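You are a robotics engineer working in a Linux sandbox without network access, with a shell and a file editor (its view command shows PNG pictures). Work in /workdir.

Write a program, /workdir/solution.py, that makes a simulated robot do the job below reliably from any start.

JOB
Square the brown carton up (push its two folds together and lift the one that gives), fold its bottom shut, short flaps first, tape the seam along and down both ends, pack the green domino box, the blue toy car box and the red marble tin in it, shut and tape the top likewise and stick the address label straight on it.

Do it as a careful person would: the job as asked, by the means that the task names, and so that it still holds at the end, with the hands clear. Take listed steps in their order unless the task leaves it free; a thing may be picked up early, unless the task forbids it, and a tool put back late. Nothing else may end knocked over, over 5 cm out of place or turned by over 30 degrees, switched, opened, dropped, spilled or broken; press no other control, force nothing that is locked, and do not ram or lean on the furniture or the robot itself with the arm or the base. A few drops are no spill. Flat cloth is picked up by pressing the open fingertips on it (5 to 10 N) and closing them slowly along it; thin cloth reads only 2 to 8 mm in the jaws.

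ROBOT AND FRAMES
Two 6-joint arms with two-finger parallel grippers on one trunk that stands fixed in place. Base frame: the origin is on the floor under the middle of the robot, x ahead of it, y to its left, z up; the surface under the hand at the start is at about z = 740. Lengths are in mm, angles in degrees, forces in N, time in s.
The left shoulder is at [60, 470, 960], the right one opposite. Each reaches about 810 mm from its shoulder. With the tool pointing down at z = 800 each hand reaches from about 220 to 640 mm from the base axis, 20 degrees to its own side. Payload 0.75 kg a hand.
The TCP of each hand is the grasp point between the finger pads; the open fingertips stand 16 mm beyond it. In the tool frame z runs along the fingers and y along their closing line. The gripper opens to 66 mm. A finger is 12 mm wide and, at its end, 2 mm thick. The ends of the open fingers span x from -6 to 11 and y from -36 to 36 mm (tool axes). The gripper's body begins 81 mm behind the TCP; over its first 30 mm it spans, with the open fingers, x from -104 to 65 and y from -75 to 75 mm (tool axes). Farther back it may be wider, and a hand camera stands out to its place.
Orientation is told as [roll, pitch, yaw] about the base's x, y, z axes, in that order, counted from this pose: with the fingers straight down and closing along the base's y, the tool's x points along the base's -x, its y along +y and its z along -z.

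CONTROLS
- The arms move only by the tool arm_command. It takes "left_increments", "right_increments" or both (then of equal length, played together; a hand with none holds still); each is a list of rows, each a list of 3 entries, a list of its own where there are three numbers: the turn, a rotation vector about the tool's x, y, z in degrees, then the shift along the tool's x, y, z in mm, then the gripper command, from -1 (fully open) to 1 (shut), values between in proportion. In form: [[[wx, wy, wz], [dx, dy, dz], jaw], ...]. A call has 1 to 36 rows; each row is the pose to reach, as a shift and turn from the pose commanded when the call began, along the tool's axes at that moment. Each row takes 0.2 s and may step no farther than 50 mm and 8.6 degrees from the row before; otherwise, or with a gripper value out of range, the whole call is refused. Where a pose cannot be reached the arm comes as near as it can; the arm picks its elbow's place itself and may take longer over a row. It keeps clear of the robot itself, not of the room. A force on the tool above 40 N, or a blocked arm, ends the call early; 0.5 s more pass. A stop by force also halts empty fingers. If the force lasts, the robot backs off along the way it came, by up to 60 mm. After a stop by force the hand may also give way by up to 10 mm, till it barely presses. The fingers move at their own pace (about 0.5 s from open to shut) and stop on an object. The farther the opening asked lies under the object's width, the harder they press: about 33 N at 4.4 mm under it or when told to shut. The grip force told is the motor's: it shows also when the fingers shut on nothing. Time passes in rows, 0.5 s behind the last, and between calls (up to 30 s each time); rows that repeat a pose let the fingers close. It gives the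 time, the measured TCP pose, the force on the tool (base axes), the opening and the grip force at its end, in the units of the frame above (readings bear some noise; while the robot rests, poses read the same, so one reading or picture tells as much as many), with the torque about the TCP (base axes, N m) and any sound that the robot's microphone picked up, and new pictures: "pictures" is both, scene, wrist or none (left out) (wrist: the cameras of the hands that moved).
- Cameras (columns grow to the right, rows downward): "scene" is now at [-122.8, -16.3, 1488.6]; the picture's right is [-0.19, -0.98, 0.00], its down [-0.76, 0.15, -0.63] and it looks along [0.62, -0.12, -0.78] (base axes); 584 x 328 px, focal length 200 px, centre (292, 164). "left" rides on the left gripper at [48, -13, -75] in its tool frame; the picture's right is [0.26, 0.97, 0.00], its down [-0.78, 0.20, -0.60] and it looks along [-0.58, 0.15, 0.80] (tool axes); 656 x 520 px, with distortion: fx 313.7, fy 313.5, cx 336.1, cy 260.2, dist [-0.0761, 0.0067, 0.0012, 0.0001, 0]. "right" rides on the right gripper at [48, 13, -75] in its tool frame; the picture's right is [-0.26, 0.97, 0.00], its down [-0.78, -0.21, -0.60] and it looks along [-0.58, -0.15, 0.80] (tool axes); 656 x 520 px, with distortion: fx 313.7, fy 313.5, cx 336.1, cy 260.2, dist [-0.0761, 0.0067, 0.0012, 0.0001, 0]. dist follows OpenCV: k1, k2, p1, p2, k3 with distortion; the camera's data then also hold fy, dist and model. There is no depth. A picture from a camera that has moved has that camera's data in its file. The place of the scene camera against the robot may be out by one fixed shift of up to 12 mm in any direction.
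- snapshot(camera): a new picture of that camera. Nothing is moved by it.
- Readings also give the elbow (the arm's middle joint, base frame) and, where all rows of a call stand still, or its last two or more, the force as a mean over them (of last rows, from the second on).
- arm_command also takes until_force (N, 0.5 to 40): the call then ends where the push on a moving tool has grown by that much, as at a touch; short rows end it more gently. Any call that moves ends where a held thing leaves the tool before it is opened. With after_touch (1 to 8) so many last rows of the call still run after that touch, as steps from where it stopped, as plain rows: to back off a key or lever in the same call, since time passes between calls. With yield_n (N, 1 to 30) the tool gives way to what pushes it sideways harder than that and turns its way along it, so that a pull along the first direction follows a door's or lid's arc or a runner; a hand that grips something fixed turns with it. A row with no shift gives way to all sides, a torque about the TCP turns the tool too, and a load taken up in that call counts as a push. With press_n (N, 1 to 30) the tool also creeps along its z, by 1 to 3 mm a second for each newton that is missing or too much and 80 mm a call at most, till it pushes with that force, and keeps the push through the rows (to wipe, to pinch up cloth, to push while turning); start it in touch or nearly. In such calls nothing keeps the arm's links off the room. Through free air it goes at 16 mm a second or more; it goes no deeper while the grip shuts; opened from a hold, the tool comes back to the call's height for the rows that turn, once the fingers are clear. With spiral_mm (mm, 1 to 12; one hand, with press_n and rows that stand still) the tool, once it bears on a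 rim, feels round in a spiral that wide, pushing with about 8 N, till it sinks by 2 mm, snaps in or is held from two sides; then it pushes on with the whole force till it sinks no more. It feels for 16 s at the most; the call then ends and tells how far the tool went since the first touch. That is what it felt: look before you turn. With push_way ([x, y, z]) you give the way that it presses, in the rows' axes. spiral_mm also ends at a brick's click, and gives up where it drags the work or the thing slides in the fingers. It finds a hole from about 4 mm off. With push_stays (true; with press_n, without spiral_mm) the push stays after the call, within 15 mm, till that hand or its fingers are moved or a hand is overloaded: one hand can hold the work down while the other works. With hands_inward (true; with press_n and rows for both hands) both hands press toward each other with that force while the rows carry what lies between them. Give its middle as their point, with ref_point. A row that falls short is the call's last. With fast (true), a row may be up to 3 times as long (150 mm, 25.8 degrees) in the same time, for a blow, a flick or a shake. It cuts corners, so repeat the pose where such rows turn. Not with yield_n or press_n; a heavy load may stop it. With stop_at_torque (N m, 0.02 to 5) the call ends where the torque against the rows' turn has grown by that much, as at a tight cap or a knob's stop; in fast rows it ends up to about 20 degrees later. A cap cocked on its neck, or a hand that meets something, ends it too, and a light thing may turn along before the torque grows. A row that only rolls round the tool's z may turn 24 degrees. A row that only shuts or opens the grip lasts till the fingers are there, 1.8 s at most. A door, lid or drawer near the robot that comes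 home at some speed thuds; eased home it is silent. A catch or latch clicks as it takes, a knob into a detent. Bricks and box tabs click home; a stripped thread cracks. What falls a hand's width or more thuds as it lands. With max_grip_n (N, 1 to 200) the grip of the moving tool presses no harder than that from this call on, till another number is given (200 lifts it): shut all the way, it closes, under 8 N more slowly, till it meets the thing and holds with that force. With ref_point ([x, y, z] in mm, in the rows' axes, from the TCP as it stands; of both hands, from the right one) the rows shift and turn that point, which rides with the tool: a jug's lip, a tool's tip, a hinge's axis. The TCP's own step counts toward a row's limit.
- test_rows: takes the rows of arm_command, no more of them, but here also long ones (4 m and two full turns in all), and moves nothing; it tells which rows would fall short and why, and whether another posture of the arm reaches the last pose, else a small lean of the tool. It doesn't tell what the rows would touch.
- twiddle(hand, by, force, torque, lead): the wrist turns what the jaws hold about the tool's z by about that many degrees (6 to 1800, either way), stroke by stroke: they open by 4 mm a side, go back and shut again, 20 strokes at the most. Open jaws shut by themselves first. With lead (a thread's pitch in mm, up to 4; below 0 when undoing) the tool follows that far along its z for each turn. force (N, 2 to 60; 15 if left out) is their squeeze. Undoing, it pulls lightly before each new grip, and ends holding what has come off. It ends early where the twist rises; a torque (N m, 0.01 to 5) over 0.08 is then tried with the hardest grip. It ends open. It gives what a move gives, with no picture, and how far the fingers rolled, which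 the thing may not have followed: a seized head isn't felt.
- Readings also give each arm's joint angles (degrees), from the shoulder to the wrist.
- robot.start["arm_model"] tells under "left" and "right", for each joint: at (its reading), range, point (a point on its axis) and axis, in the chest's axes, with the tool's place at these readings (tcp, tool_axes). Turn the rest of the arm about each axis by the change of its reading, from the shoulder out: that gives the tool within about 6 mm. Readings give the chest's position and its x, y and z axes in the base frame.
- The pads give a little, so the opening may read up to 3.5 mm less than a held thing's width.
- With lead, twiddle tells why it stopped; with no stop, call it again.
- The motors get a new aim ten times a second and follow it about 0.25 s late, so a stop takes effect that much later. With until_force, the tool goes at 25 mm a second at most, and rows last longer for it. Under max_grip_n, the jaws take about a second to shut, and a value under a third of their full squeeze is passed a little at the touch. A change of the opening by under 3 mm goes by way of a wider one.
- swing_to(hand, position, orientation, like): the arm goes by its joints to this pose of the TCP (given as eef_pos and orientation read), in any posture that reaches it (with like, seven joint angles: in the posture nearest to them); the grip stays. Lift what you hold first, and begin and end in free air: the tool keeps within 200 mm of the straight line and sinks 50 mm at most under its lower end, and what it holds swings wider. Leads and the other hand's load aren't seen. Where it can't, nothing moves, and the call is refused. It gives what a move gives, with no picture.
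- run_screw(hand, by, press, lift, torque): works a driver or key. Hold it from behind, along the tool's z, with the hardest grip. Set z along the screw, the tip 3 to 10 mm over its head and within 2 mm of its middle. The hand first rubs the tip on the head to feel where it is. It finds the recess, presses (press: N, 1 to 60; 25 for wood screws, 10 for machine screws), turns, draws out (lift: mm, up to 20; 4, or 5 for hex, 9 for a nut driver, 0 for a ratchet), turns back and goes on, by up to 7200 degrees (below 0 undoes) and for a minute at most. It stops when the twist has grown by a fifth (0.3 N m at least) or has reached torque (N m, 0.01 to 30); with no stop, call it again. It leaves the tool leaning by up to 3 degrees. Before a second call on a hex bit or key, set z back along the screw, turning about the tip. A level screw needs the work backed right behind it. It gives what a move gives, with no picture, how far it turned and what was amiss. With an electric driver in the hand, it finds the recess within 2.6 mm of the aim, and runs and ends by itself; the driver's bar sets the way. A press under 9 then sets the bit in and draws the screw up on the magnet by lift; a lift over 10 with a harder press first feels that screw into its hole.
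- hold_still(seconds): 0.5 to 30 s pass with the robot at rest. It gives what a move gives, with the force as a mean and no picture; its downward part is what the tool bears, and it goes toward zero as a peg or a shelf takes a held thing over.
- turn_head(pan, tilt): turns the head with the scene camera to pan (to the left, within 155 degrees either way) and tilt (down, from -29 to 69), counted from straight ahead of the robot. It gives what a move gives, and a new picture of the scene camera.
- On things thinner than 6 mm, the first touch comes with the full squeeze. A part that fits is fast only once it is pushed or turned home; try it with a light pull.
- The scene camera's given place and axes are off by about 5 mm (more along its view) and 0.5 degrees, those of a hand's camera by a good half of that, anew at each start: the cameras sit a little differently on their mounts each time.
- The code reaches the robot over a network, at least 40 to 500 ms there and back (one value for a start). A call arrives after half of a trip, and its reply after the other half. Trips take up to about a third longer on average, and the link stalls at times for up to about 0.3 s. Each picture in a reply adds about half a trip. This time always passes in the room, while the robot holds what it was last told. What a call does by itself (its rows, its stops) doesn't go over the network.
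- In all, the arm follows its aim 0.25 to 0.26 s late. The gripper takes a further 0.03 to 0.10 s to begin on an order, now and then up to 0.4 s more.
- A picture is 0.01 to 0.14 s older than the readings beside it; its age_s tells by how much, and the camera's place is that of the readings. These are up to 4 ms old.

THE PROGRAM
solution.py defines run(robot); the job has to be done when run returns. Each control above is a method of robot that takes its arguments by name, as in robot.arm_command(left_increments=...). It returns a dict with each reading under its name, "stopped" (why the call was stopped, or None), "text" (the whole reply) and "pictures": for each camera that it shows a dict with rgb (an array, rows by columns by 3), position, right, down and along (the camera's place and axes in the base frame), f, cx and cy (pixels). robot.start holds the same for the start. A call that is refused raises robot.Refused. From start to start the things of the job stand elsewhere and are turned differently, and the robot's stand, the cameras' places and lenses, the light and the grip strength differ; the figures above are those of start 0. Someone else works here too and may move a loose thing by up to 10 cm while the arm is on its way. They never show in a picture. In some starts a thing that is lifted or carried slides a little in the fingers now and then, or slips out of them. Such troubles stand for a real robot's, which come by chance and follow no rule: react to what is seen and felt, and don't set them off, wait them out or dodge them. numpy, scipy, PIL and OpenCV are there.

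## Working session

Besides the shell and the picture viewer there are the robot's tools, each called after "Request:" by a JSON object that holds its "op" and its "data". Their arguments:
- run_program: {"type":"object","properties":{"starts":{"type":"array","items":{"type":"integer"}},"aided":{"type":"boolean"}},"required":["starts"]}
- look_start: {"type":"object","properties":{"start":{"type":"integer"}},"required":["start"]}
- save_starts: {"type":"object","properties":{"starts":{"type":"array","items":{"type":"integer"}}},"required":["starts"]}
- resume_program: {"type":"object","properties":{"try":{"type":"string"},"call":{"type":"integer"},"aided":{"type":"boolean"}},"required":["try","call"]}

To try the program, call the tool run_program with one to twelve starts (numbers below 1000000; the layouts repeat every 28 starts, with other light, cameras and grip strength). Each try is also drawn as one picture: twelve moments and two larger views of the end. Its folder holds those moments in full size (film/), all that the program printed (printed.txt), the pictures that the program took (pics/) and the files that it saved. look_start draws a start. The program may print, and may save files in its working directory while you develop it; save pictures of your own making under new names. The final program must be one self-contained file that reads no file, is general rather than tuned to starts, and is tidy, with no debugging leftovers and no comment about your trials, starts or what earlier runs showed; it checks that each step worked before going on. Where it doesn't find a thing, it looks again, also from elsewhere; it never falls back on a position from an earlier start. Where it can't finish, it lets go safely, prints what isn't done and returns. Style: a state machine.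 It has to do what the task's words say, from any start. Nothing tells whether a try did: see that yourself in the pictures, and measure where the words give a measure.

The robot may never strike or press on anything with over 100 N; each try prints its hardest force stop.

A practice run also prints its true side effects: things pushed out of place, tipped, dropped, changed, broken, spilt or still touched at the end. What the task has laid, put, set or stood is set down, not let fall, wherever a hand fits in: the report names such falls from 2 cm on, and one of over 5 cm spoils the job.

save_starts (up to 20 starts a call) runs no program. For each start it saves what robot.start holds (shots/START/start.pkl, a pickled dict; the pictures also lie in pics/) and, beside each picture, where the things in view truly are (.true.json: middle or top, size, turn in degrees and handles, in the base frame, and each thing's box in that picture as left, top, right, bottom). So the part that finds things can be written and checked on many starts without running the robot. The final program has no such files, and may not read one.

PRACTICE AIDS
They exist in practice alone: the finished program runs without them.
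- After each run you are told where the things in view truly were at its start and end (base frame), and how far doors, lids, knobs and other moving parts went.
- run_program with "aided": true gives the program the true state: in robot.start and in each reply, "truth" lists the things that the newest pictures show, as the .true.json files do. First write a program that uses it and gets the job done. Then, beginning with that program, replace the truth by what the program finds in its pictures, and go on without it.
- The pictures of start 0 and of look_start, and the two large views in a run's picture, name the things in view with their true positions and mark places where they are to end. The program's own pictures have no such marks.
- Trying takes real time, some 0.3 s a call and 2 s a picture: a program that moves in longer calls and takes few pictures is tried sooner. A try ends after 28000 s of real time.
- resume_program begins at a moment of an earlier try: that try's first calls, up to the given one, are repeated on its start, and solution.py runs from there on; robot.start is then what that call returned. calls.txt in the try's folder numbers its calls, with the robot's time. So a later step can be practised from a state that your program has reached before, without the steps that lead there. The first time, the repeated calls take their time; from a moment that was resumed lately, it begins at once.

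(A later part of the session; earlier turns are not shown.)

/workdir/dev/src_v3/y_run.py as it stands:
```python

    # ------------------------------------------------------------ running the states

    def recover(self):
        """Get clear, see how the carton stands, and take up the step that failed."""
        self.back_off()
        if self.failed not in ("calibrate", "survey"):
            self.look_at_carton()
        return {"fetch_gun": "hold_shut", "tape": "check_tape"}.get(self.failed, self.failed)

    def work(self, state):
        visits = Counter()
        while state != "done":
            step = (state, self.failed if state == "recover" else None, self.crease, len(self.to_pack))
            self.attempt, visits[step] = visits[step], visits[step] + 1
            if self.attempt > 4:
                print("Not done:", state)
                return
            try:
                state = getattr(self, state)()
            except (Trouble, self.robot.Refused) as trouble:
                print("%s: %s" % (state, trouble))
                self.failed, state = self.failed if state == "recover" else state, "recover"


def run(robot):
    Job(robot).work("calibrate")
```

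View /workdir/view/a.png

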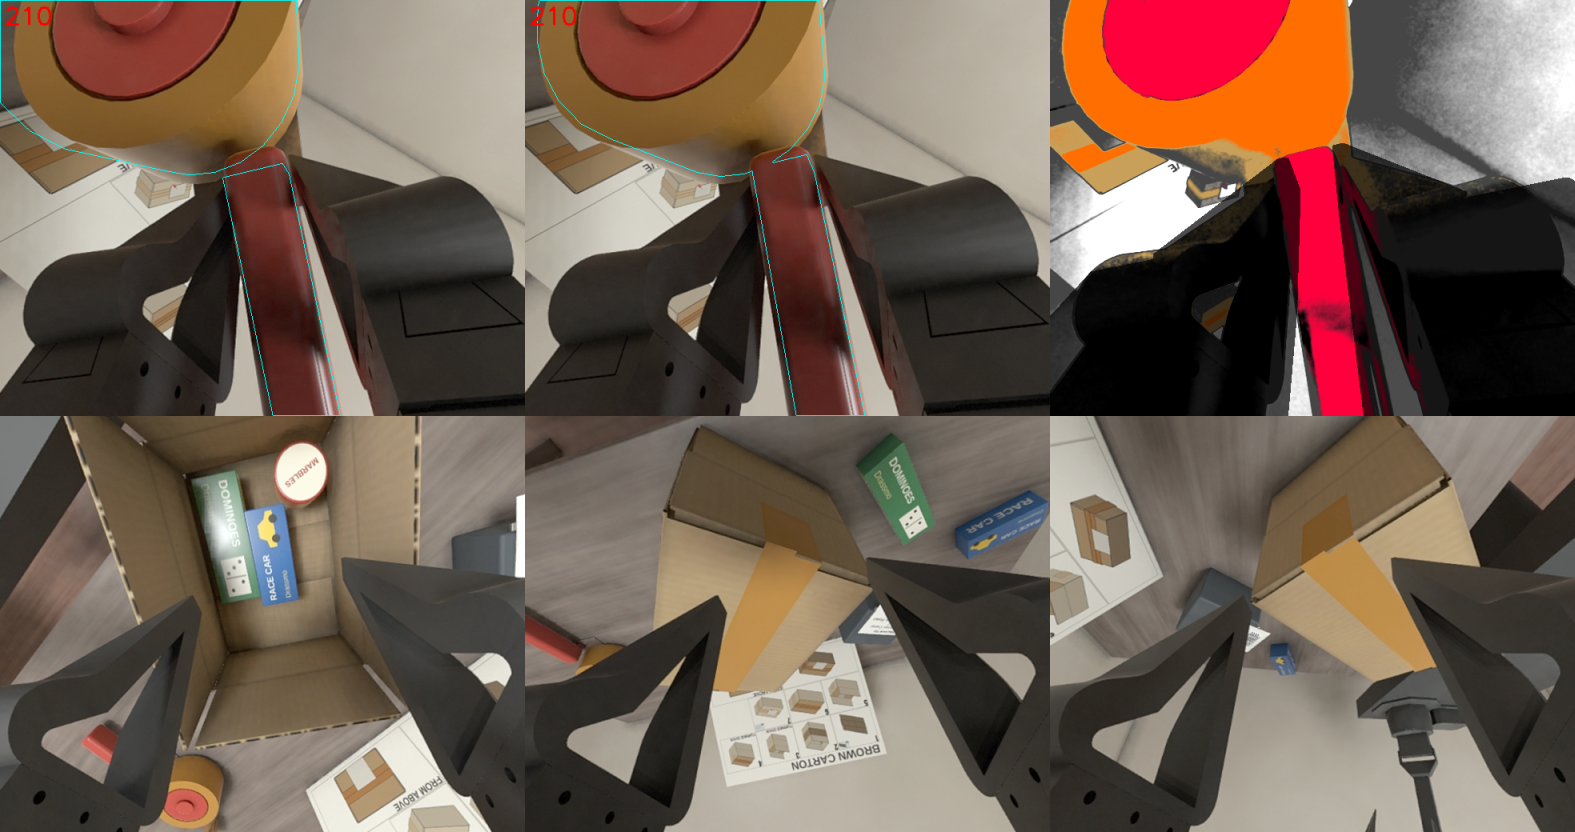

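```bash
cd /workdir && wc -l src/*.py && cat src/h_job.py
```

```text
  214 src/a_geo.py
  108 src/b_route.py
  293 src/c_rig.py
  100 src/d_cam.py
  151 src/e_calib.py
  195 src/f_things.py
  205 src/g_bench.py
  585 src/h_job.py
   36 src/y_run.py
 1887 total

# ---------------------------------------------------------------- the job

ALL_LOOSE_THINGS = lattice((0, 1000), (-800, 800), (0, 825))

# How a thing goes into the carton: the hand's lean and its grip along the thing, the thing's place along the
# carton, and its sideways tilt on entering and on landing. The tilt keeps the wide gripper between the flaps.
# All goes to the near end, so that the far flap can be folded right in.
Packing = namedtuple("Packing", "thing arm lean grip along entering landing")


class Job(Bench):
    """The state machine. Each state acts, checks what came of it, and gives the next state."""

    def __init__(self, robot):
        super().__init__(robot)
        self.carton = Thing("carton", lying_carton, ["brown"], angles=[2])
        self.gun = Thing("tape gun", tape_gun, ["red", "orange"], width=22,
                         unseen=np.vstack([drum(*ROLLER[:2], 13, 0, 58), lattice((-10,), (-40, 0), (5, 53))]))
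        self.label = Thing("label", label, ["white"], yaws=range(-130, -45, 10),
                           unseen=lattice((-60, 60), (-27, 92), (0, 75)))
        dominoes = Thing("domino box", partial(cuboid, 140, 50, 36), ["green"], ["white"], width=49)
        car = Thing("toy car box", partial(cuboid, 110, 45, 40), ["blue"], ["white", "yellow"], width=44)
        marbles = Thing("marble tin", tin, ["red", "white"], width=55)
        self.things = [self.carton, self.gun, dominoes, car, self.label, marbles]
        self.to_pack = [Packing(dominoes, self.left, 15, 18, -32, -25, -25),
                        Packing(car, self.left, 20, 15, -16, 14, 1),
                        Packing(marbles, self.right, -22, 0, -83, 22, 22)]
        self.carton.yaws = self.label.yaws
        self.doubts = [20]                  # how far the carton's angles may be from what is expected
        self.crease = BOTTOM_UP
        self.folding_place = None           # where both hands reach the carton's ends from above
        self.work_place = None              # where they reach its long walls, and inside
        self.ends_down = False              # whether the upper short flaps have been folded right in
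        self.taped = False                  # whether tape has been seen on the upper seam
        self.after_trouble = "calibrate"    # the state to go on from after recovering
        self.attempt = 0                    # how often the present step has been tried before

    # ------------------------------------------------------------ getting to know the cell

    def calibrate(self):
        self.fences = [ALL_LOOSE_THINGS, instruction_card(NEAREST_EDGE)]
        self.park()
        views = [View(self.picture(), None, None)]
        for arm in self.arms:
            for q in CALIBRATION_VIEWS:
                self.travel(arm, q)
                views.append(View(self.picture(arm), arm, arm.q))
            self.park(arm)
        shared = adjust_bundle(self, views)
        for owner, arm in ((self, None), (self.left, self.left), (self.right, self.right)):
            cameras = [view.camera for view in views if view.arm is arm]
            owner.table_colour = table_colour(cameras)
            for camera in cameras:
                camera.table_colour = owner.table_colour
        level(self, [view.camera for view in views[1:]])
        if np.sum(shared[1:] < 15) > 4:
            raise Trouble("the cameras share too little to be calibrated")
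        self.after_trouble = "survey"
        return "survey"

    def survey(self):
        scene = self.picture()
        for thing in self.things:
            self.find(thing, scene)
        edge = table_edge(scene)
        self.fences = [instruction_card(edge)]
        ahead = np.clip(edge + 100, 385, 425)
        self.folding_place, self.work_place = place(ahead, -60, -90), place(ahead, -55, -35)
        self.after_trouble = "inspect"
        return "inspect"

    # ------------------------------------------------------------ watching the carton

    def inspect(self):
        """Look at the carton, and choose the step that it is ready for."""
        self.look_at_carton()
        if self.carton.shape is lying_carton:
            return "stand_up" if self.carton.angles[0] > 83 else "square"
        near, far, right, left = self.carton.angles[1:]
        self.ends_down &= min(near, far) > 30
        if self.ends_down:
            self.carton.angles[1:3], self.doubts[1:3] = 95, (0, 0)
        shift, spin = self.carton.pose.gap(self.place)
        if shift > 28 or spin > 12:
            return "shift"
        if self.taped:
            return "turn_over" if self.crease == BOTTOM_UP else "stick_label"
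        if self.crease == UPRIGHT and self.to_pack:
            return "pack"
        if self.ends_down and min(right, left) > 28:
            return "check_tape" if min(right, left) == 90 else "hold_shut"
        if self.crease == BOTTOM_UP:
            return "fold_sides" if self.ends_down else "fold_bottom_ends"
        return "fold_sides" if self.ends_down and right > 28 else "fold_top"

    @property
    def place(self):
        return self.folding_place if self.crease == BOTTOM_UP and not self.ends_down else self.work_place

    def expect(self, pose, *angles):
        self.carton.pose, self.carton.angles = pose, V(*angles)

    def look_at_carton(self):
        """Measure the carton's pose and angles from both sides. Long flaps that were flat may have sprung up."""
        carton = self.carton
        for offset in (V(-80, 230, 330), V(-30, 180, 380), V(-140, 260, 300)):
            for arm in sorted(self.arms, key=lambda arm: norm(arm.tips - carton.middle)):
                self.point_camera(arm, carton.middle, offset * V(1, SIDE[arm.side], 1))
            cameras = [self.picture(arm) for arm in (self.left, self.right, None)]
            guesses = [(carton.angles, on_table(25, 12, *self.doubts))]
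            if 90 in carton.angles[3:]:
                guesses = [(V(*carton.angles[:3], 90, 90), on_table(25, 12, 2, 0, 0, 0, 0)),
                           (np.minimum(carton.angles, (90, 95, 95, 48, 48)), on_table(25, 12, 2, 0, 0, 20, 20))][:2 - self.taped]
            if self.confirm_best(carton, cameras, guesses, coarsest=32):
                return
            carton.yaws = carton.pose.yaw + np.arange(-80, 81, 10)
            self.find(carton)
        raise Trouble("the carton is not as expected")

    def approach(self, stages, jaw):
        """Bring hands to the first of the stages that they are to pass, and see that the carton has stayed put."""
        for arm in stages[0]:
            self.travel(arm, *(stage[arm] for stage in stages), jaw=jaw)
        self.settle(*stages[0])
        self.check_carton()

    def check_carton(self):
        if self.has_moved(self.carton, self.picture(), 16):
            raise Trouble("the carton has been moved")

    # ------------------------------------------------------------ squaring the carton

    def behind_fold(self, tube, angle, away=0, across=0):
        """The left hand against the fold that stays on the table, leaning clear of the rising wall."""
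        lean, rise = np.interp(angle, (30, 60, 88), (14, 26, 50)), np.interp(angle, (25, 50), (-3, 6))
        tips = (-LENGTH / 2 - 6 * cosd(lean) - away, across, 11 * sind(lean) + rise)
        return within_reach("left", hand(tube, tips, slant(lean, 1, 0), (-1, 0, 0)))

    def on_fold(self, tube, angle, away=0, across=0):
        """The open right hand at the fold that rises: the outer finger behind it, the inner one over the top wall."""
        lean = np.interp(angle, (90, 105, 135), (18, 8, 2))
        overlap = min(np.interp(angle, (0, 45, 80), (13, 16, 20)), 66 * sind(lean))
        top = 2 * CARD + WIDTH * sind(angle) + 1
        overlap = min(overlap, top - 1)
        under = overlap * sind(min(lean, 90 - angle)) / cosd(min(lean, 90 - angle))
        outer = V(LENGTH / 2 + WIDTH * cosd(angle) + CARD * sind(angle) - under + away, across, top - overlap)
        return hand(tube, outer + 33 * V(-cosd(lean), 0, sind(lean)), slant(lean, -1, 0), (0, -1, 0))

    def square(self):
        """Push the two folds together, lift the one that gives, and bend it on so far that it springs back to square."""
        start = self.carton.angles[0] * (self.carton.angles[0] > 6)
        left, right, first, along = self.left, self.right, self.carton.pose, self.carton.pose.R[:, 0]
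        holds = {left: self.behind_fold, right: self.on_fold}

        def slid(share, angle):
            """The tube slides along as it opens, so that the left hand has room to lean."""
            return first.shifted(share * WIDTH * (cosd(start) - cosd(min(angle, 88))), 0, 0)

        spots = {arm: self.roomiest((0, 15, -15, 30, -30), lambda across: [{arm: holds[arm](first, start, 8, across)}],
                                    self.carton, enough=0) for arm in self.arms}
        slide = self.roomiest(sorted((0.15, 0.3, 0.45, 0.6, 0.75), reverse=not self.attempt),
                              lambda share: [{left: self.behind_fold(slid(share, 88), 88, 0, spots[left])}], self.carton)
        tube = partial(slid, slide * (start < 60))

        def hands(angle, away=0, rise=0):
            return {arm: holds[arm](tube(angle), angle, away, spots[arm]) + rise * UP for arm in self.arms}

        def squeeze(angle):
            force = np.interp(angle, (9, 18, 25, 32, 40, 55, 70, 80), (29, 22, 16, 12, 9, 6, 4, 3))
            return {left: force * along, right: -force * along}

        def lift(*angles):
            for angle in [a for a in angles if a > start]:
                self.move([hands(a) for a in np.linspace(self.carton.angles[0], angle, 3)[1:]], step=7, spin=4, push=squeeze(angle))
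                self.expect(tube(angle), angle)
            if not self.confirm(self.carton, [self.picture()], on_table(15, 8, 15)) or self.carton.angles[0] < angles[-1] - 14:
                raise Trouble("the fold does not rise")

        def bend(first, last, push):
            self.move({right: [hands(a)[right] for a in np.linspace(first, last, 7)[1:]]}, step=9, push={right: push})

        for arm in self.arms:
            self.travel(arm, *(stage[arm] for stage in (hands(start, 8, 70), hands(start), hands(88))), jaw=SHUT if arm is left else OPEN)
        self.move(hands(start, 8, 22))
        self.settle(left, right, within=1.5)
        self.check_carton()
        self.move([hands(start, 8), hands(start)], step=5)
        self.press(squeeze(start), rows=8)
        if start < 25:
            lift(9, 18, 25, 32)
        lift(40, 55, 70, 88)
        self.press({left: NO_PUSH})
        self.bear_down(right, 13)
        self.move({left: [left.goal.shifted(0, 0, -20), left.goal.shifted(0, 0, -110) + 40 * UP]}, step=12)
        self.park(left)
        most = 137 + 3 * self.attempt
        for back in (92, 86):
            bend(90, 110, -along - 8 * UP)
            bend(110, most, -5 * UP)
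            bend(most, back, -3 * UP)
        self.move({right: [hands(86, 6, 15)[right], hands(86, 30, 70)[right]]}, step=10, push={right: NO_PUSH})
        self.expect(tube(88), 86)
        return "inspect"

    # ------------------------------------------------------------ turning the carton between both hands

    def carry(self, hands, way):
        """Squeeze the carton between the hands, take it along a way of frames and tilts, and let go."""
        left, right = self.arms
        stages = [hands(*stop) for stop in way]

        def beside(stop, away, rise):
            return {arm: within_reach(arm.side, pose + rise * UP) for arm, pose in hands(*stop, away).items()}

        def squeeze(stage):
            inward = 8 * unit(stage[right].p - stage[left].p)
            return {left: inward, right: -inward}

        self.approach([beside(way[0], 28, 20)] + stages, jaw_for(42))
        self.move([beside(way[0], 12, 0), stages[0]], step=6)
        self.press(squeeze(stages[0]))
        if norm(right.pose.p - left.pose.p) < norm(stages[0][right].p - stages[0][left].p) - 12:
            raise Trouble("the carton is not between the hands")
        self.move(stages[1], step=7, spin=4)
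        self.move(stages[2:-1], spin=5, push=squeeze(stages[-1]))
        self.move(stages[-1], step=5)
        self.press({left: NO_PUSH, right: NO_PUSH})
        self.move([beside(way[-1], 14, 8), beside(way[-1], 34, 60)], step=10)

    def stand_up(self):
        """Tip the tube onto its top end, so that the bottom flaps point up."""
        def hands(frame, tilt, away=0):
            return {arm: hand(frame, (end * (END + away + 6 * sind(tilt)), 0, 0), slant(90 - tilt, -end, 0), (0, 0, -1))
                    for arm, end in zip(self.arms, (-1, 1))}

        lying = self.carton.pose.shifted(0, -18, 88)
        standing = self.folding_place @ Pose((0, 0, 152), Rx(-90))
        tilt = self.roomiest((30, 38, 22, 14), lambda t: [hands(lying, t, 28), hands(lying, t)], self.carton)
        turning = [((lying + 110 * UP).blend(standing + 46 * UP, t), 0) for t in np.linspace(0.2, 1, 5)]
        self.carry(hands, [(lying, tilt), (lying + 80 * UP, 0)] + turning + [(standing + 15 * UP, 0), (standing, 0)])
        self.carton.shape, self.doubts = partial(standing_carton, BOTTOM_UP), [5, 15, 15, 15, 15]
        self.expect(self.folding_place, 0, 0, 0, 0, 0)
        return "inspect"

    def turn_over(self):
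        """Roll the carton over between the hands, onto its taped bottom."""
        def hands(frame, tilt, away=0):
            return {arm: hand(frame @ Pose((0, 0, 0), Ry(twist)), (0, side * (FLANK + away + 6 * sind(abs(tilt))), 0),
                              slant(90 - tilt, 0, -side), UP) for arm, side, twist in zip(self.arms, (1, -1), (-15, 15))}

        start, end = self.carton.pose + 116 * UP, self.work_place @ Pose((0, 0, 73), Ry(180))
        rolling = [(Pose(self.work_place.p + 222 * UP, Rz(-22) @ Ry(-angle)), 0) for angle in range(0, 181, 15)]
        self.carry(hands, [(start, 40), (start + 30 * UP, 34)] + rolling + [(end + 15 * UP, -42), (end - 3 * UP, -42)])
        self.crease, self.carton.shape, self.doubts = UPRIGHT, partial(standing_carton, UPRIGHT), [2, 5, 5, 5, 5]
        self.carton.print_colours = ["green", "blue", "red"]
        self.expect(self.work_place, -self.carton.angles[0], 0, 0, 0, 0)
        self.ends_down = self.taped = False
        return "inspect"

    def shift(self):
        """Bring a carton that has been displaced back to its place, by the two walls that face the hands."""
        def hands(frame, tilt, away=0):
            return {arm: within_reach(arm.side, hand(frame, (0, side * (half + away + 6 * sind(tilt)), 0), slant(90 - tilt, 0, -side), UP))
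                    for arm, side in zip(self.arms, (1, -1))}

        quarters = round((self.carton.pose.yaw + self.place.yaw + 20) / 180)
< truncated lines 279-314 >
...g, angle, away=0):
        side, (lean, half, x) = SIDE[arm.side], (28, 8, (0, -1, 0)) if arm is self.left else (35, 2, (-1, 0, 0))
        flap = self.carton.pose @ Pose((along, side * (FLANK - CARD / 2), self.crease), Rx(side * angle))
        tips = flap.at(0, side * (CARD / 2 + away + half * max(cosd(angle + lean), 0)), np.interp(angle, (45, 90), (56, 50)))
        return within_reach(arm.side, hand(self.carton.pose, self.carton.pose.local(tips), slant(lean, 0, -side), x))

    def fold_long(self, arms, along):
        """Fold long flaps down with shut fingers, and keep them pressed."""
        flaps = {arm: 4 if arm is self.left else 3 for arm in arms}
        starts = {arm: min(self.carton.angles[flap], 45) for arm, flap in flaps.items()}
        outside = [{arm: within_reach(arm.side, self.behind_long_flap(arm, along, start, 25 + start / 2) + rise * max(40 - start, 0))
                    for arm, start in starts.items()} for rise in (UP, 0 * UP)]
        arcs = [{arm: self.behind_long_flap(arm, along, start + t * (92 - start)) for arm, start in starts.items()}
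                for t in np.linspace(0, 1, 11)]
        self.approach(outside + arcs, SHUT)
        self.doubts[3:] = 25, 25
        self.move(outside[1:] + arcs, step=10)
        self.press({arm: -14 * UP for arm in arms})
        self.carton.angles[list(flaps.values())] = 90
        if max(self.carton.pose.local(arm.tips)[2] for arm in arms) > self.crease + 16:
            raise Trouble("a long flap does not go down")

    def release_long(self, along):
        arcs = [{arm: self.behind_long_flap(arm, along, angle, away) for arm in self.arms}
                for angle, away in ((85, 4), (60, 4), (35, 6), (30, 50))]
        self.move(arcs[0], push={arm: NO_PUSH for arm in self.arms})
        self.move(arcs[1:], step=12)
        self.carton.angles[3:] = 44

    def fold_bottom_ends(self):
        ends = {self.left: -1, self.right: 1}
        arcs = [{arm: self.behind_short_flap(end, angle) for arm, end in ends.items()} for angle in range(0, 127, 9)]
        self.approach([{arm: self.behind_short_flap(end, 0, 20) for arm, end in ends.items()}] + arcs, OPEN)
        self.carton.angles[1:3] = 40
        self.move(arcs, step=10)
        self.pinch_ends(ends, self.work_place)
        return "inspect"

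    def fold_sides(self):
        """Fold both long flaps at once, so that the light carton is not pushed away."""
        self.fold_long(self.arms, -30)
        self.release_long(-30)
        return "inspect"

    def fold_top(self):
        """The left hand holds the near flap down and steadies the carton, till a long flap lies over the short ones."""
        left, right = self.arms

        def near(angle, away=0):
            flap = Pose((CARD / 2 - END, 65, self.crease - 4), Ry(angle))
            tips = flap.at(-CARD / 2 - away - 9 * abs(cosd(angle + 52)), 0, np.interp(angle, (30, 90), (52, 44)))
            return hand(self.carton.pose, tips, slant(52, 1, 0), (-1, 0, 0))

        arcs = [{left: near(min(angle, 104)), right: self.behind_short_flap(1, angle)} for angle in range(0, 127, 9)]
        self.approach([{left: near(0, 22), right: self.behind_short_flap(1, 0, 20)}] + arcs, OPEN)
        self.carton.angles[1:3], self.doubts[1:3] = 40, (15, 15)
        self.move(arcs[:11], step=10)
        self.move(arcs[11:], step=10, push={left: -5 * UP})
        self.pinch_ends({right: 1})
        self.grip({left: jaw_for(48)})
        self.carton.angles[1:3] = 95
        self.fold_long([right], -60)
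        self.grip({left: OPEN})
        self.move({left: left.goal.shifted(0, 0, -85)}, step=12, push={left: NO_PUSH})
        self.fold_long([left], -60)
        self.release_long(-60)
        return "inspect"

    # ------------------------------------------------------------ taping

    def hold_shut(self):
        """The right hand presses its long flap flat, and the left one takes both over, astride the seam."""
        left, right = self.arms

        def astride(across, rise, lean):
            return hand(self.carton.pose, (-65, across, self.crease + rise), slant(lean, 1, 0), (-1, 0, 0))

        self.locate(self.gun, right)
        self.fold_long([right], 30)
        self.travel(left, astride(16, 100, 25), astride(0, 0, 34), jaw=OPEN)
        self.settle(left)
        self.move({left: [astride(16, 45, 30), astride(0, 4, 34)]}, step=8, push={left: -8 * UP})
        self.press({left: -22 * UP}, rows=4)
        self.move({right: right.goal.shifted(0, 0, -70)}, step=12, push={right: NO_PUSH})
        self.carton.angles[3:] = 90
        from_above = self.view(right, self.carton.pose.at(30, 0, self.crease), 220 * UP)
        if not self.confirm(self.carton, [from_above], on_table(12, 6, 2, 0, 0, 0, 0)):
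            raise Trouble("the carton's top is not clear to see")
        if self.carton.pose.local(left.tips)[2] > self.crease + 16:
            raise Trouble("the flaps are not held down")
        return "fetch_gun"

    def fetch_gun(self):
        self.pick_up(self.right, self.gun, [hand(ORIGIN, (-28, -17, 7), slant(36, 1, 0), (1, 0, 0))], 44, GUN_WEIGHT)
        return "tape"

    def tape(self):
        """Roll tape up the far wall, along the seam and down the near wall, and cut it by pitching the gun."""
        left, right, carton = self.left, self.right, self.carton.pose
        top, wall = self.crease + CARD / 2, END + ROLLER_RADIUS
        foot = top - TAPE_TAIL

        def tool(along, height, pitch):
            skew = Rz(-self.carton.angles[0] * (abs(along) > END))
            return carton @ Pose((along, 0, height), skew @ Ry(pitch) @ Rx(90)) @ Pose(-ROLLER) @ right.hold.inv()

        def roll(along, height, pitch, push_along, push_up, **options):
            """Take the roller there while it pushes. Gives where it has got to."""
            push = carton.R @ V(push_along, 0, push_up + GUN_WEIGHT)
            brace = carton.R @ V(-0.7 * push_along * (abs(along) > END), 0, left.push[2])
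            self.move({right: tool(along, height, pitch), left: left.goal}, push={right: push, left: brace}, **{"step": 6, "spin": 4, **options})
            return carton.local(self.gun.pose.at(ROLLER))[::2]

        steep = self.roomiest((135, 130, 125, 120), lambda pitch: [{right: tool(wall + 20, foot, pitch)}, {right: tool(wall, top + 25, pitch)}],
                              self.carton, enough=10)
        self.travel(right, tool(wall + 20, foot + 15, steep), tool(wall, top, 120), tool(0, top, 90),
                    tool(-wall, top, 38), tool(-wall, foot, 28))
        self.check_hold(right)
        for force in (9, 12, 15):
            roll(wall + 14, foot, steep, 0, 0, step=20)
            self.settle(right, within=1.5)
            self.sounds.clear()
            roll(wall, foot, steep, 0, 0)
            far, _ = roll(wall, foot, steep, -force, 0, hold=2)
            started = "rip" in self.sounds
            roll(far, top - 5, steep, -force, 3)
            if started and "snap" not in self.sounds:
                break
            roll(wall + 14, top - 5, steep, 0, 0)
        else:
            raise Trouble("the tape does not take")
        for extra in (2, 7, 12, 17):
            if roll(far - 3, top + ROLLER_RADIUS + extra, steep, -6, 3)[1] > top + ROLLER_RADIUS - 4:
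                break
        roll(END - 14, top + ROLLER_RADIUS + 1, 120, -3, -7)
        _, height = roll(80, top + ROLLER_RADIUS, 100, -3, -10)
        roll(28, height, 95, -3, -10)
        self.hold_aside()
        roll(-50, height, 85, -3, -10)
        roll(10 - END, height, 60, -3, -10)
        for extra in (2, 7, 12, 17):
            if roll(-wall - extra, height - 3, 38, -3, -8)[0] < 4 - wall:
                break
        roll(-wall - 1, top - 14, 26, 5, -3)
        near, _ = roll(-wall, top - 24, 28, 9, 0)
        roll(near, foot + 2, 32, 9, 0, hold=1)
        roll(near, foot, 40, 7, 0, spin=3)
        roll(near, foot - 4, 58, 7, 0, spin=2)
        roll(-wall - 24, foot, 55, 0, 0)
        self.move({right: tool(-wall - 34, top + 60, 55)})
        self.press({left: NO_PUSH}, rows=2)
        self.move({left: left.goal.shifted(0, 0, -80)})
        self.put_back(right)
        return "inspect"

    def hold_aside(self):
        """Move the left hand out of the gun's way, and let it hold the carton from beside the tape."""
        left = self.left
        beside = hand(self.carton.pose, (-30, 69, self.crease + 4), slant(42, cosd(50), -sind(50)), (-cosd(50), sind(50), 0))
        self.press({left: NO_PUSH}, rows=2)
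        self.move({left: left.goal + 25 * UP}, jaws={left: [SHUT]})
        self.move({left: [beside + 23 * UP, beside]})
        self.press({left: -22 * UP})

    def check_tape(self):
        """Tape has to show on the seam and down both walls."""
        carton, top = self.carton.pose, self.crease + CARD / 2
        shares = []
        for end in (-1, 1):
            eye = carton.R @ V(90 * end, -70, 160)
            camera = self.view(self.right, carton.at(end * END, 0, top - 10), eye)
            shares += [camera.share("orange", carton.at(lattice(xs, np.linspace(-12, 12, 7), zs)))[0]
                       for xs, zs in (([end * END], top - np.linspace(8, 32, 7)), (end * np.linspace(20, 110, 16), [top]))]
        if min(shares) < 0.5:
            return "hold_shut"
        self.taped = True
        return "turn_over" if self.crease == BOTTOM_UP else "stick_label"

    # ------------------------------------------------------------ packing

    def pack(self):
        thing, arm, lean, grip, along, entering, landing = self.to_pack[0]
        size = np.ptp(thing.points, axis=0)
        grasps = [hand(Pose((0, 0, size[2]), Rz(yaw)), (grip, 0, -16), slant(lean, 1, 0), (-1, 0, 0)) for yaw in (0, 180)]
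        self.pick_up(arm, thing, grasps, 66, 1.5, range(0, 180, 20) if thing.shape is tin else SKEWS)
        carton, across = self.carton.pose, (0, 4, -4, 7)[self.attempt % 4]

        def lowered(height):
            """The tool when the thing is that far above the carton's floor. It passes the flaps' edges nearer the middle."""
            tilt = np.interp(height, (8, 55, 125, 175), (landing, entering, entering, entering / 2))
            middle = np.interp(height, (125, 175), (along, 0.75 * along))
            tool = Pose((0, 0, 0), Rx(tilt) @ axes(slant(lean, 1, 0), x=V(-1, 0, 0)))
            load = tool.at(arm.load)
            tool += V(middle - load[:, 0].mean(), across - tool.at(0, 0, -86)[1], 2 * CARD + height - load[:, 2].min())
            return within_reach(arm.side, carton @ tool, 592)

        self.travel(arm, lowered(215), lowered(150), lowered(0))
        self.check_hold(arm)
        self.settle(arm)
        self.check_carton()
        self.move({arm: [lowered(175), lowered(140)]}, step=15)
        self.settle(arm)
        heights = [110, 85, 60, 35, 10]
        for i, height in enumerate(heights):
            self.move({arm: lowered(height)}, step=10)
            if arm.pose.p[2] - arm.goal.p[2] > 13:
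                self.move({arm: [lowered(h) for h in heights[i::-1] + [125, 175, 215]]}, step=15)
                raise Trouble("something is in the way of the %s" % thing.name)
        self.move({arm: lowered(-1)}, step=4, push={arm: NO_PUSH})
        way_out = [arm.goal.shifted(0, 0, -18)] + [lowered(h) for h in (55, 125, 175, 200)]
        self.let_go(arm)
        self.move({arm: way_out}, step=12)
        return "check_packed"

    def check_packed(self):
        """The thing's colour has to show inside the carton."""
        thing, arm = self.to_pack[0][:2]
        camera = self.view(arm, self.carton.pose.at(-20, 0, 40), 300 * UP)
        inside = self.carton.pose.at(lattice(range(-116, 117, 3), range(-81, 82, 3), (45,)))
        if camera.share(thing.colours[0], inside)[0] > 0.008:
            self.things.remove(thing)
            self.to_pack.pop(0)
        else:
            thing.pose = None
        return "inspect"

    # ------------------------------------------------------------ the label

    def stick_label(self):
        """Pinch the label's free edge, peel it off, lay its other edge on the carton and press it on."""
        left, right, sticker = self.left, self.right, self.label

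        def pinch(frame, twist, back=0):
            tool = Pose((0, -36, 72), Rx(-25) @ Rz(twist) @ axes(V(0, 1, 0), x=V(1, 0, 0)))
            return frame @ tool.shifted(0, 0, -16 - back)

        def presser(along, rise):
            return hand(top, (along, 0, rise), slant(20, -0.9, 0.44), (-1, 0, 0))

        top = self.carton.pose.shifted(0, -8, self.crease + CARD / 2)
        laid = top @ Pose((8, 0, 36 - 72), Rz(-90))
        self.locate(sticker, left)
        feeder = sticker.pose
        twist = self.roomiest((0, 10, -10, 18, -18, 26, -26, 34, -34),
                              lambda t: [{left: pinch(feeder, t, back)} for back in (45, 0)], sticker, enough=24)
        self.travel(left, pinch(feeder, twist, 45), pinch(feeder, twist), jaw=jaw_for(30))
        self.settle(left, within=1.5)
        self.move({left: pinch(feeder, twist)}, step=6)
        self.settle(left, within=1.5)
        self.grip({left: SHUT})
        self.move({left: pinch(feeder.shifted(0, 0, 15), twist)}, step=3)
        self.move({left: pinch(feeder.shifted(0, -15, 45), twist)}, step=5)
        self.move({left: pinch(feeder.shifted(0, -45, 120), twist)}, step=10)
        self.travel(left, pinch(laid + 75 * UP, twist), pinch(laid, twist))
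        self.move({left: pinch(laid + 20 * UP, twist)}, step=10)
        self.settle(left, within=1.5)
        self.move({left: pinch(laid, twist)}, step=4)
        self.travel(right, presser(32, 35), presser(32, 0), jaw=jaw_for(50))
        self.move({right: presser(32, 1)}, step=6)
        self.press({right: -8 * UP})
        self.move({left: left.goal + 5 * UP}, jaws={left: [jaw_for(12)]}, hold=2)
        self.move({left: pinch(laid + 5 * UP, twist, 30)}, step=4)
        self.move({left: left.goal.shifted(0, 0, -40) + 70 * UP})
        self.park(left)
        for along in (0, -34):
            self.move({right: [right.goal + 30 * UP, presser(along, 30)]}, push={right: NO_PUSH})
            self.move({right: presser(along, 1)}, step=6)
            self.press({right: -8 * UP})
        self.move({right: right.goal + 60 * UP}, push={right: NO_PUSH})
        return "check_label"

    def check_label(self):
        """The label has to lie on the carton, in line with its edges."""
        top = self.carton.pose.shifted(0, 0, self.crease + CARD / 2)
        camera = self.view(self.right, top.p, V(-20, -40, 220))
        stuck = Thing("label", partial(cuboid, *LABEL, 0.2), ["white"], yaws=top.yaw + np.arange(45, 136, 10))
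        match = search(stuck, camera, level=top.p[2])
        if match.quality < 0.5 or np.abs(top.local(stuck.pose.p)).max() > FLANK:
            return "inspect"
        if abs(wrap(stuck.pose.yaw - top.yaw, 90)) > 10:
            print("Not done: the label is on the carton, but not straight.")
        self.park()
        return "done"
```

```bash
cd /workdir && sed -n 276,318p src/h_job.py; cat src/y_run.py; cat src/g_bench.py
```

```text
    def over_end(self, frame, along, rise):
        """An open hand over an end of the carton, its fingers one behind the other along it."""
        return hand(frame, (along, 20, self.crease - 4 + rise), slant(15, 0, 1), (0, -1, 0))

    def behind_short_flap(self, end, angle, away=0):
        """The inner finger behind a short flap, so that the outer one stays outside the wall."""
        out = np.interp(angle, (0, 24, 90), (18, 4, 2)) + away
        along = END + 31.5 - 50 * sind(angle) + out * cosd(angle)
        return self.over_end(self.carton.pose, end * along, 50 * cosd(angle) + 2 * sind(angle))

    def pinch_ends(self, ends, goal=None):
        """Pinch short flaps against their walls: from there they spring back to level. Shift the carton by them."""
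        def hands(frame, along, rise):
            return {arm: self.over_end(frame, end * along, rise) for arm, end in ends.items()}

        start = self.carton.pose
        self.move(hands(start, END - 6, -30), jaws={arm: [jaw_for(14)] for arm in ends}, step=4, hold=2)
        if max(arm.gap for arm in ends) > 28:
            raise Trouble("a short flap does not go right in")
        if goal:
            self.move([hands(start.blend(goal, t), END - 6, -30) for t in np.linspace(0, 1, 13)[1:]])
            self.carton.pose = goal
        self.move(hands(self.carton.pose, END - 12, -30), jaws={arm: [jaw_for(40)] for arm in ends}, hold=1)
        self.move([{arm: within_reach(arm.side, pose) for arm, pose in hands(self.carton.pose, along, rise).items()}
                   for along, rise in ((END - 12, 30), (END + 35, 70))], step=10)
        self.ends_down = True

    def behind_long_flap(self, arm, along, angle, away=0):
        side, (lean, half, x) = SIDE[arm.side], (28, 8, (0, -1, 0)) if arm is self.left else (35, 2, (-1, 0, 0))
        flap = self.carton.pose @ Pose((along, side * (FLANK - CARD / 2), self.crease), Rx(side * angle))
        tips = flap.at(0, side * (CARD / 2 + away + half * max(cosd(angle + lean), 0)), np.interp(angle, (45, 90), (56, 50)))
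        return within_reach(arm.side, hand(self.carton.pose, self.carton.pose.local(tips), slant(lean, 0, -side), x))

    def fold_long(self, arms, along):
        """Fold long flaps down with shut fingers, and keep them pressed."""
        flaps = {arm: 4 if arm is self.left else 3 for arm in arms}
        starts = {arm: min(self.carton.angles[flap], 45) for arm, flap in flaps.items()}
        outside = [{arm: within_reach(arm.side, self.behind_long_flap(arm, along, start, 25 + start / 2) + rise * max(40 - start, 0))
                    for arm, start in starts.items()} for rise in (UP, 0 * UP)]
        arcs = [{arm: self.behind_long_flap(arm, along, start + t * (92 - start)) for arm, start in starts.items()}
                for t in np.linspace(0, 1, 11)]
        self.approach(outside + arcs, SHUT)
        self.doubts[3:] = 25, 25

    # ------------------------------------------------------------ running the states

    def recover(self):
        self.back_off()
        if self.crease == UPRIGHT and self.to_pack and not self.to_pack[0].thing.pose:
            return "check_packed"
        return self.after_trouble

    def not_done(self):
        """The parts of the job that are still open."""
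        bottom_up = self.crease == BOTTOM_UP
        parts = [("squaring the carton", self.carton.shape is lying_carton), ("shutting and taping its bottom", bottom_up and not self.taped),
                 *(("packing the " + packing.thing.name, True) for packing in self.to_pack),
                 ("shutting and taping its top", bottom_up or not self.taped), ("sticking the label on", True)]
        return ", ".join(name for name, is_open in parts if is_open)

    def work(self, state):
        visits = Counter()
        while state != "done":
            step = state, self.crease, len(self.to_pack)
            self.attempt, visits[step] = visits[step], visits[step] + 1
            if self.attempt >= {"inspect": 30, "recover": 10}.get(state, 5):
                with suppress(Trouble, self.robot.Refused):
                    self.back_off()
                print("Not done:", self.not_done())
                return
            try:
                state = getattr(self, state)()
            except (Trouble, self.robot.Refused) as trouble:
                print("%s: %s" % (state, trouble))
                state = "recover"


def run(robot):
    Job(robot).work("calibrate")

# ---------------------------------------------------------------- looking, picking up and putting down

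PARK = V(0, 0, 90, 0, 85, 0)
NO_PUSH = np.zeros(3)
SKEWS = (0, 6, -6, 12, -12)


def slant(lean, x, y):
    """The direction that leans from straight down toward (x, y)."""
    return V(x * sind(lean), y * sind(lean), -cosd(lean))


def hand(frame, tips, pointing, x):
    """The tool pose with the fingertips at a point of a frame, and the tool's z and x along its directions."""
    return frame @ Pose(tips, axes(pointing, x=V(*x))).shifted(0, 0, -16)


def place(x, y, yaw):
    return Pose((x, y, TABLE), Rz(yaw))


class Bench(Rig):
    """The robot with its skills for any loose thing."""

    @property
    def free_arms(self):
        return [arm for arm in self.arms if not arm.push.any()]

    def park(self, *arms):
        for arm in arms or self.free_arms:
            self.travel(arm, PARK, jaw=None if arm.held else OPEN)

    def view(self, arm, target, offset):
        self.point_camera(arm, target, offset)
        return self.picture(arm)

    def point_camera(self, arm, target, offset):
        """Bring a hand camera to about that offset from the target, with the target clear of the fingers."""
        obstacles = self.obstacles(arm)
        home = unit(SHOULDER[arm.side] + V(150, 0, 250) - target - offset)
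        for eye in target + offset + np.outer((0, 35, 70, 110, 160), home):
            options = []
            for spin in range(0, 360, 15):
                camera = Pose(eye, axes(target - eye, x=V(0, 1, 0.01)) @ Rz(spin) @ Rx(-18))
                options += [q for q in postures(arm.side, camera @ arm.mount.inv())[:1] if slack(q) > 6 and q[4] > 18]
            options.sort(key=lambda q: joint_length(q, V(*q[:3], 0, 70, 0)) + 0.5 * joint_length(q, arm.q_goal))
            for q in options:
                if clearance(arm, q, obstacles) > 30:
                    return self.travel(arm, q, jaw=None if arm.held else OPEN)
        raise Trouble("the %s camera cannot get a view" % arm.side)

    def in_the_way(self, thing):
        """Parts of other things that could be taken for this one."""
        return [part for other in self.things if other.pose and other is not thing
                and set(other.colours) & set(thing.colours + ["orange"] * ("brown" in thing.colours)) for part in other.parts()]

    def confirm(self, thing, cameras, spread, **options):
        """Fit the thing to pictures. If they do not bear that out, it is left as it was."""
        return self.confirm_best(thing, cameras, [(thing.angles, spread)], **options)

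    def confirm_best(self, thing, cameras, guesses, seen=0.3, coarsest=16):
        """The same from several guesses, each of them angles and a spread."""
        before, results = thing.pose, [(0.6, thing.pose, thing.angles)]
        for angles, spread in guesses:
            thing.pose, thing.angles = before, angles
            match = fit(thing, cameras, spread, self.in_the_way(thing), coarsest)
            results.append((match.quality * (match.seen >= seen), thing.pose, thing.angles))
        _, thing.pose, thing.angles = max(results, key=lambda result: result[0])
        return thing.pose is not before

    def spot(self, thing, camera):
        """Search one picture for the thing. If it is not there, it is left as it was."""
        before = thing.pose
        match = search(thing, camera, self.in_the_way(thing))
        if match.quality < 0.6 or match.seen < 0.45:
            thing.pose = before
        return thing.pose is not before

    def find(self, thing, scene=None):
        """Search the whole table: from the head, and then from both hands at several places."""
        if scene is None:
            self.park()
        if self.spot(thing, scene or self.picture()):
            return
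        for arm, x, y in ((self.left, 450, 230), (self.right, 450, -400), (self.left, 450, -30), (self.right, 600, -150),
                          (self.left, 300, 200), (self.right, 300, -300)):
            if arm in self.free_arms:
                if self.spot(thing, self.view(arm, V(x, y, TABLE), V(-60, 60 * SIDE[arm.side], 430))):
                    return
                self.park(arm)
        raise Trouble("the %s is not to be found" % thing.name)

    def locate(self, thing, arm):
        """Measure a small thing's pose from close by."""
        if not thing.pose:
            self.find(thing)
        for offset in (V(-60, 20, 240), V(-40, 90, 260), V(-130, -30, 280)):
            camera = self.view(arm, thing.middle, offset * V(1, SIDE[arm.side], 1))
            if self.confirm(thing, [camera], on_table(20, 15), seen=0.6):
                return
            self.find(thing)
        raise Trouble("the %s is not clear to see" % thing.name)

    def has_moved(self, thing, camera, by):
        """Whether a new picture shows that the thing is not where it was measured."""
        before, spread, others = thing.pose, on_table(by, 0.6 * by, *0 * thing.angles), self.in_the_way(thing)
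        unmoved, match = (fit(thing, [camera], spread, others, coarsest) for coarsest in (0, 16))
        shift = np.linalg.norm(thing.pose.at(thing.points) - before.at(thing.points), axis=1).max()
        if shift < by or match.quality < max(0.6, unmoved.quality + 0.05):
            thing.pose = before
        return match.seen > 0.15 and (thing.pose is not before or max(match.quality, unmoved.quality) < 0.45)

    def room(self, stages, *but):
        """The least clearance over poses of the hands; far below zero if one is out of reach."""
        solids, least = Solids(self.surroundings(*but)), 1e3
        for arm in stages[0]:
            try:
                q = self.posture_for(arm, [stage[arm] for stage in stages])
            except Trouble:
                return -1e3
            for stage in stages:
                q = nearest_posture(arm.side, stage[arm], q)
                least = min(least, clearance(arm, q, solids), 1.5 * abs(q[4]), 5 * slack(q))
        return least

    def roomiest(self, options, stages_of, *but, enough=15.0):
        """The first option whose poses have room enough, or else the first with about the most."""
        rooms = []
        for option in options:
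            rooms.append((self.room(stages_of(option), *but), option))
            if rooms[-1][0] >= enough:
                return option
        best = max(room for room, _ in rooms)
        return next(option for room, option in rooms if room > best - 2)

    def pick_up(self, arm, thing, grasps, opening, weight, skews=SKEWS):
        """Take a thing by the best of some grasps, which are tool poses in its frame.

        Where room is short the hand comes askew, and the closing fingers turn the thing.
        """
        def tool(grasp, skew):
            return thing.pose @ grasp.turned(skew * UP, grasp.p)

        for _ in range(4):
            self.locate(thing, arm)
            grasp, skew = self.roomiest([(grasp, skew) for skew in skews for grasp in grasps],
                                        lambda option: [{arm: tool(*option)}], thing, enough=12)
            q = self.posture_for(arm, [tool(grasp, skew)])
            self.travel(arm, raised(arm.side, q, 70))
            self.glide(arm, [raised(arm.side, q, thing.points[:, 2].max() + 16 - grasp.at(0, 0, 16)[2])], step=15)
            self.settle(arm, within=1.5)
            if not self.has_moved(thing, self.picture(arm), 6):
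                self.glide(arm, [q], step=6, jaws={arm: [jaw_for(opening)]})
                self.settle(arm, within=2)
                self.grip({arm: SHUT})
                if abs(arm.gap - thing.width) < 5:
                    break
                self.grip({arm: jaw_for(opening)})
            self.rise(arm, 70)
        else:
            raise Trouble("the %s could not be picked up" % thing.name)
        off = tool(grasp, skew).local(arm.pose.p) * V(1, 0, 1)
        arm.held, arm.hold, self.taken_at = thing, grasp.shifted(*off).inv(), arm.q
        self.rise(arm, 20, step=5, push={arm: weight * UP})
        self.rise(arm, 50)

    def rise(self, arm, by, step=15, **options):
        self.glide(arm, [raised(arm.side, arm.q_goal, by)], step=step, **options)

    def check_hold(self, arm):
        """See whether the thing has slid in the fingers, and allow for that."""
        thing = arm.held
        if arm.gap < thing.width / 2:
            raise Trouble("the %s has slipped out of the hand" % thing.name)
        if fit(thing, [self.picture(arm)], V(0, 6, 0, 8, 0, 8), coarsest=8).quality > 0.6:
            arm.hold = arm.pose.inv() @ thing.pose

    def let_go(self, arm):
        thing, arm.held = arm.held, None
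        self.grip({arm: jaw_for(thing.width + 12)})

    def put_back(self, arm):
        """Set what the hand holds down where it was taken from."""
        self.travel(arm, raised(arm.side, self.taken_at, 70))
        self.rise(arm, -56)
        self.settle(arm)
        self.rise(arm, -15, step=3, push={arm: NO_PUSH})
        self.let_go(arm)
        self.rise(arm, 80)

    def back_off(self):
        """Stop pushing, put down what is held, and get the hands clear."""
        for arm in self.arms:
            if arm.held and arm.gap < arm.held.width / 2:
                arm.held.pose, arm.held = None, None
            if clearance(arm, arm.q, self.obstacles(arm)) < 25:
                if not arm.held and arm.gap < 30:
                    self.grip({arm: jaw_for(min(arm.gap + 20, 36))})
                away = arm.goal.shifted(0, 0, -25)
                self.move({arm: [within_reach(arm.side, away + z * UP) for z in (5, 60)]}, step=10, push={arm: NO_PUSH})
        for arm in self.arms:
            if arm.held:
                self.put_back(arm)
        self.park()
```

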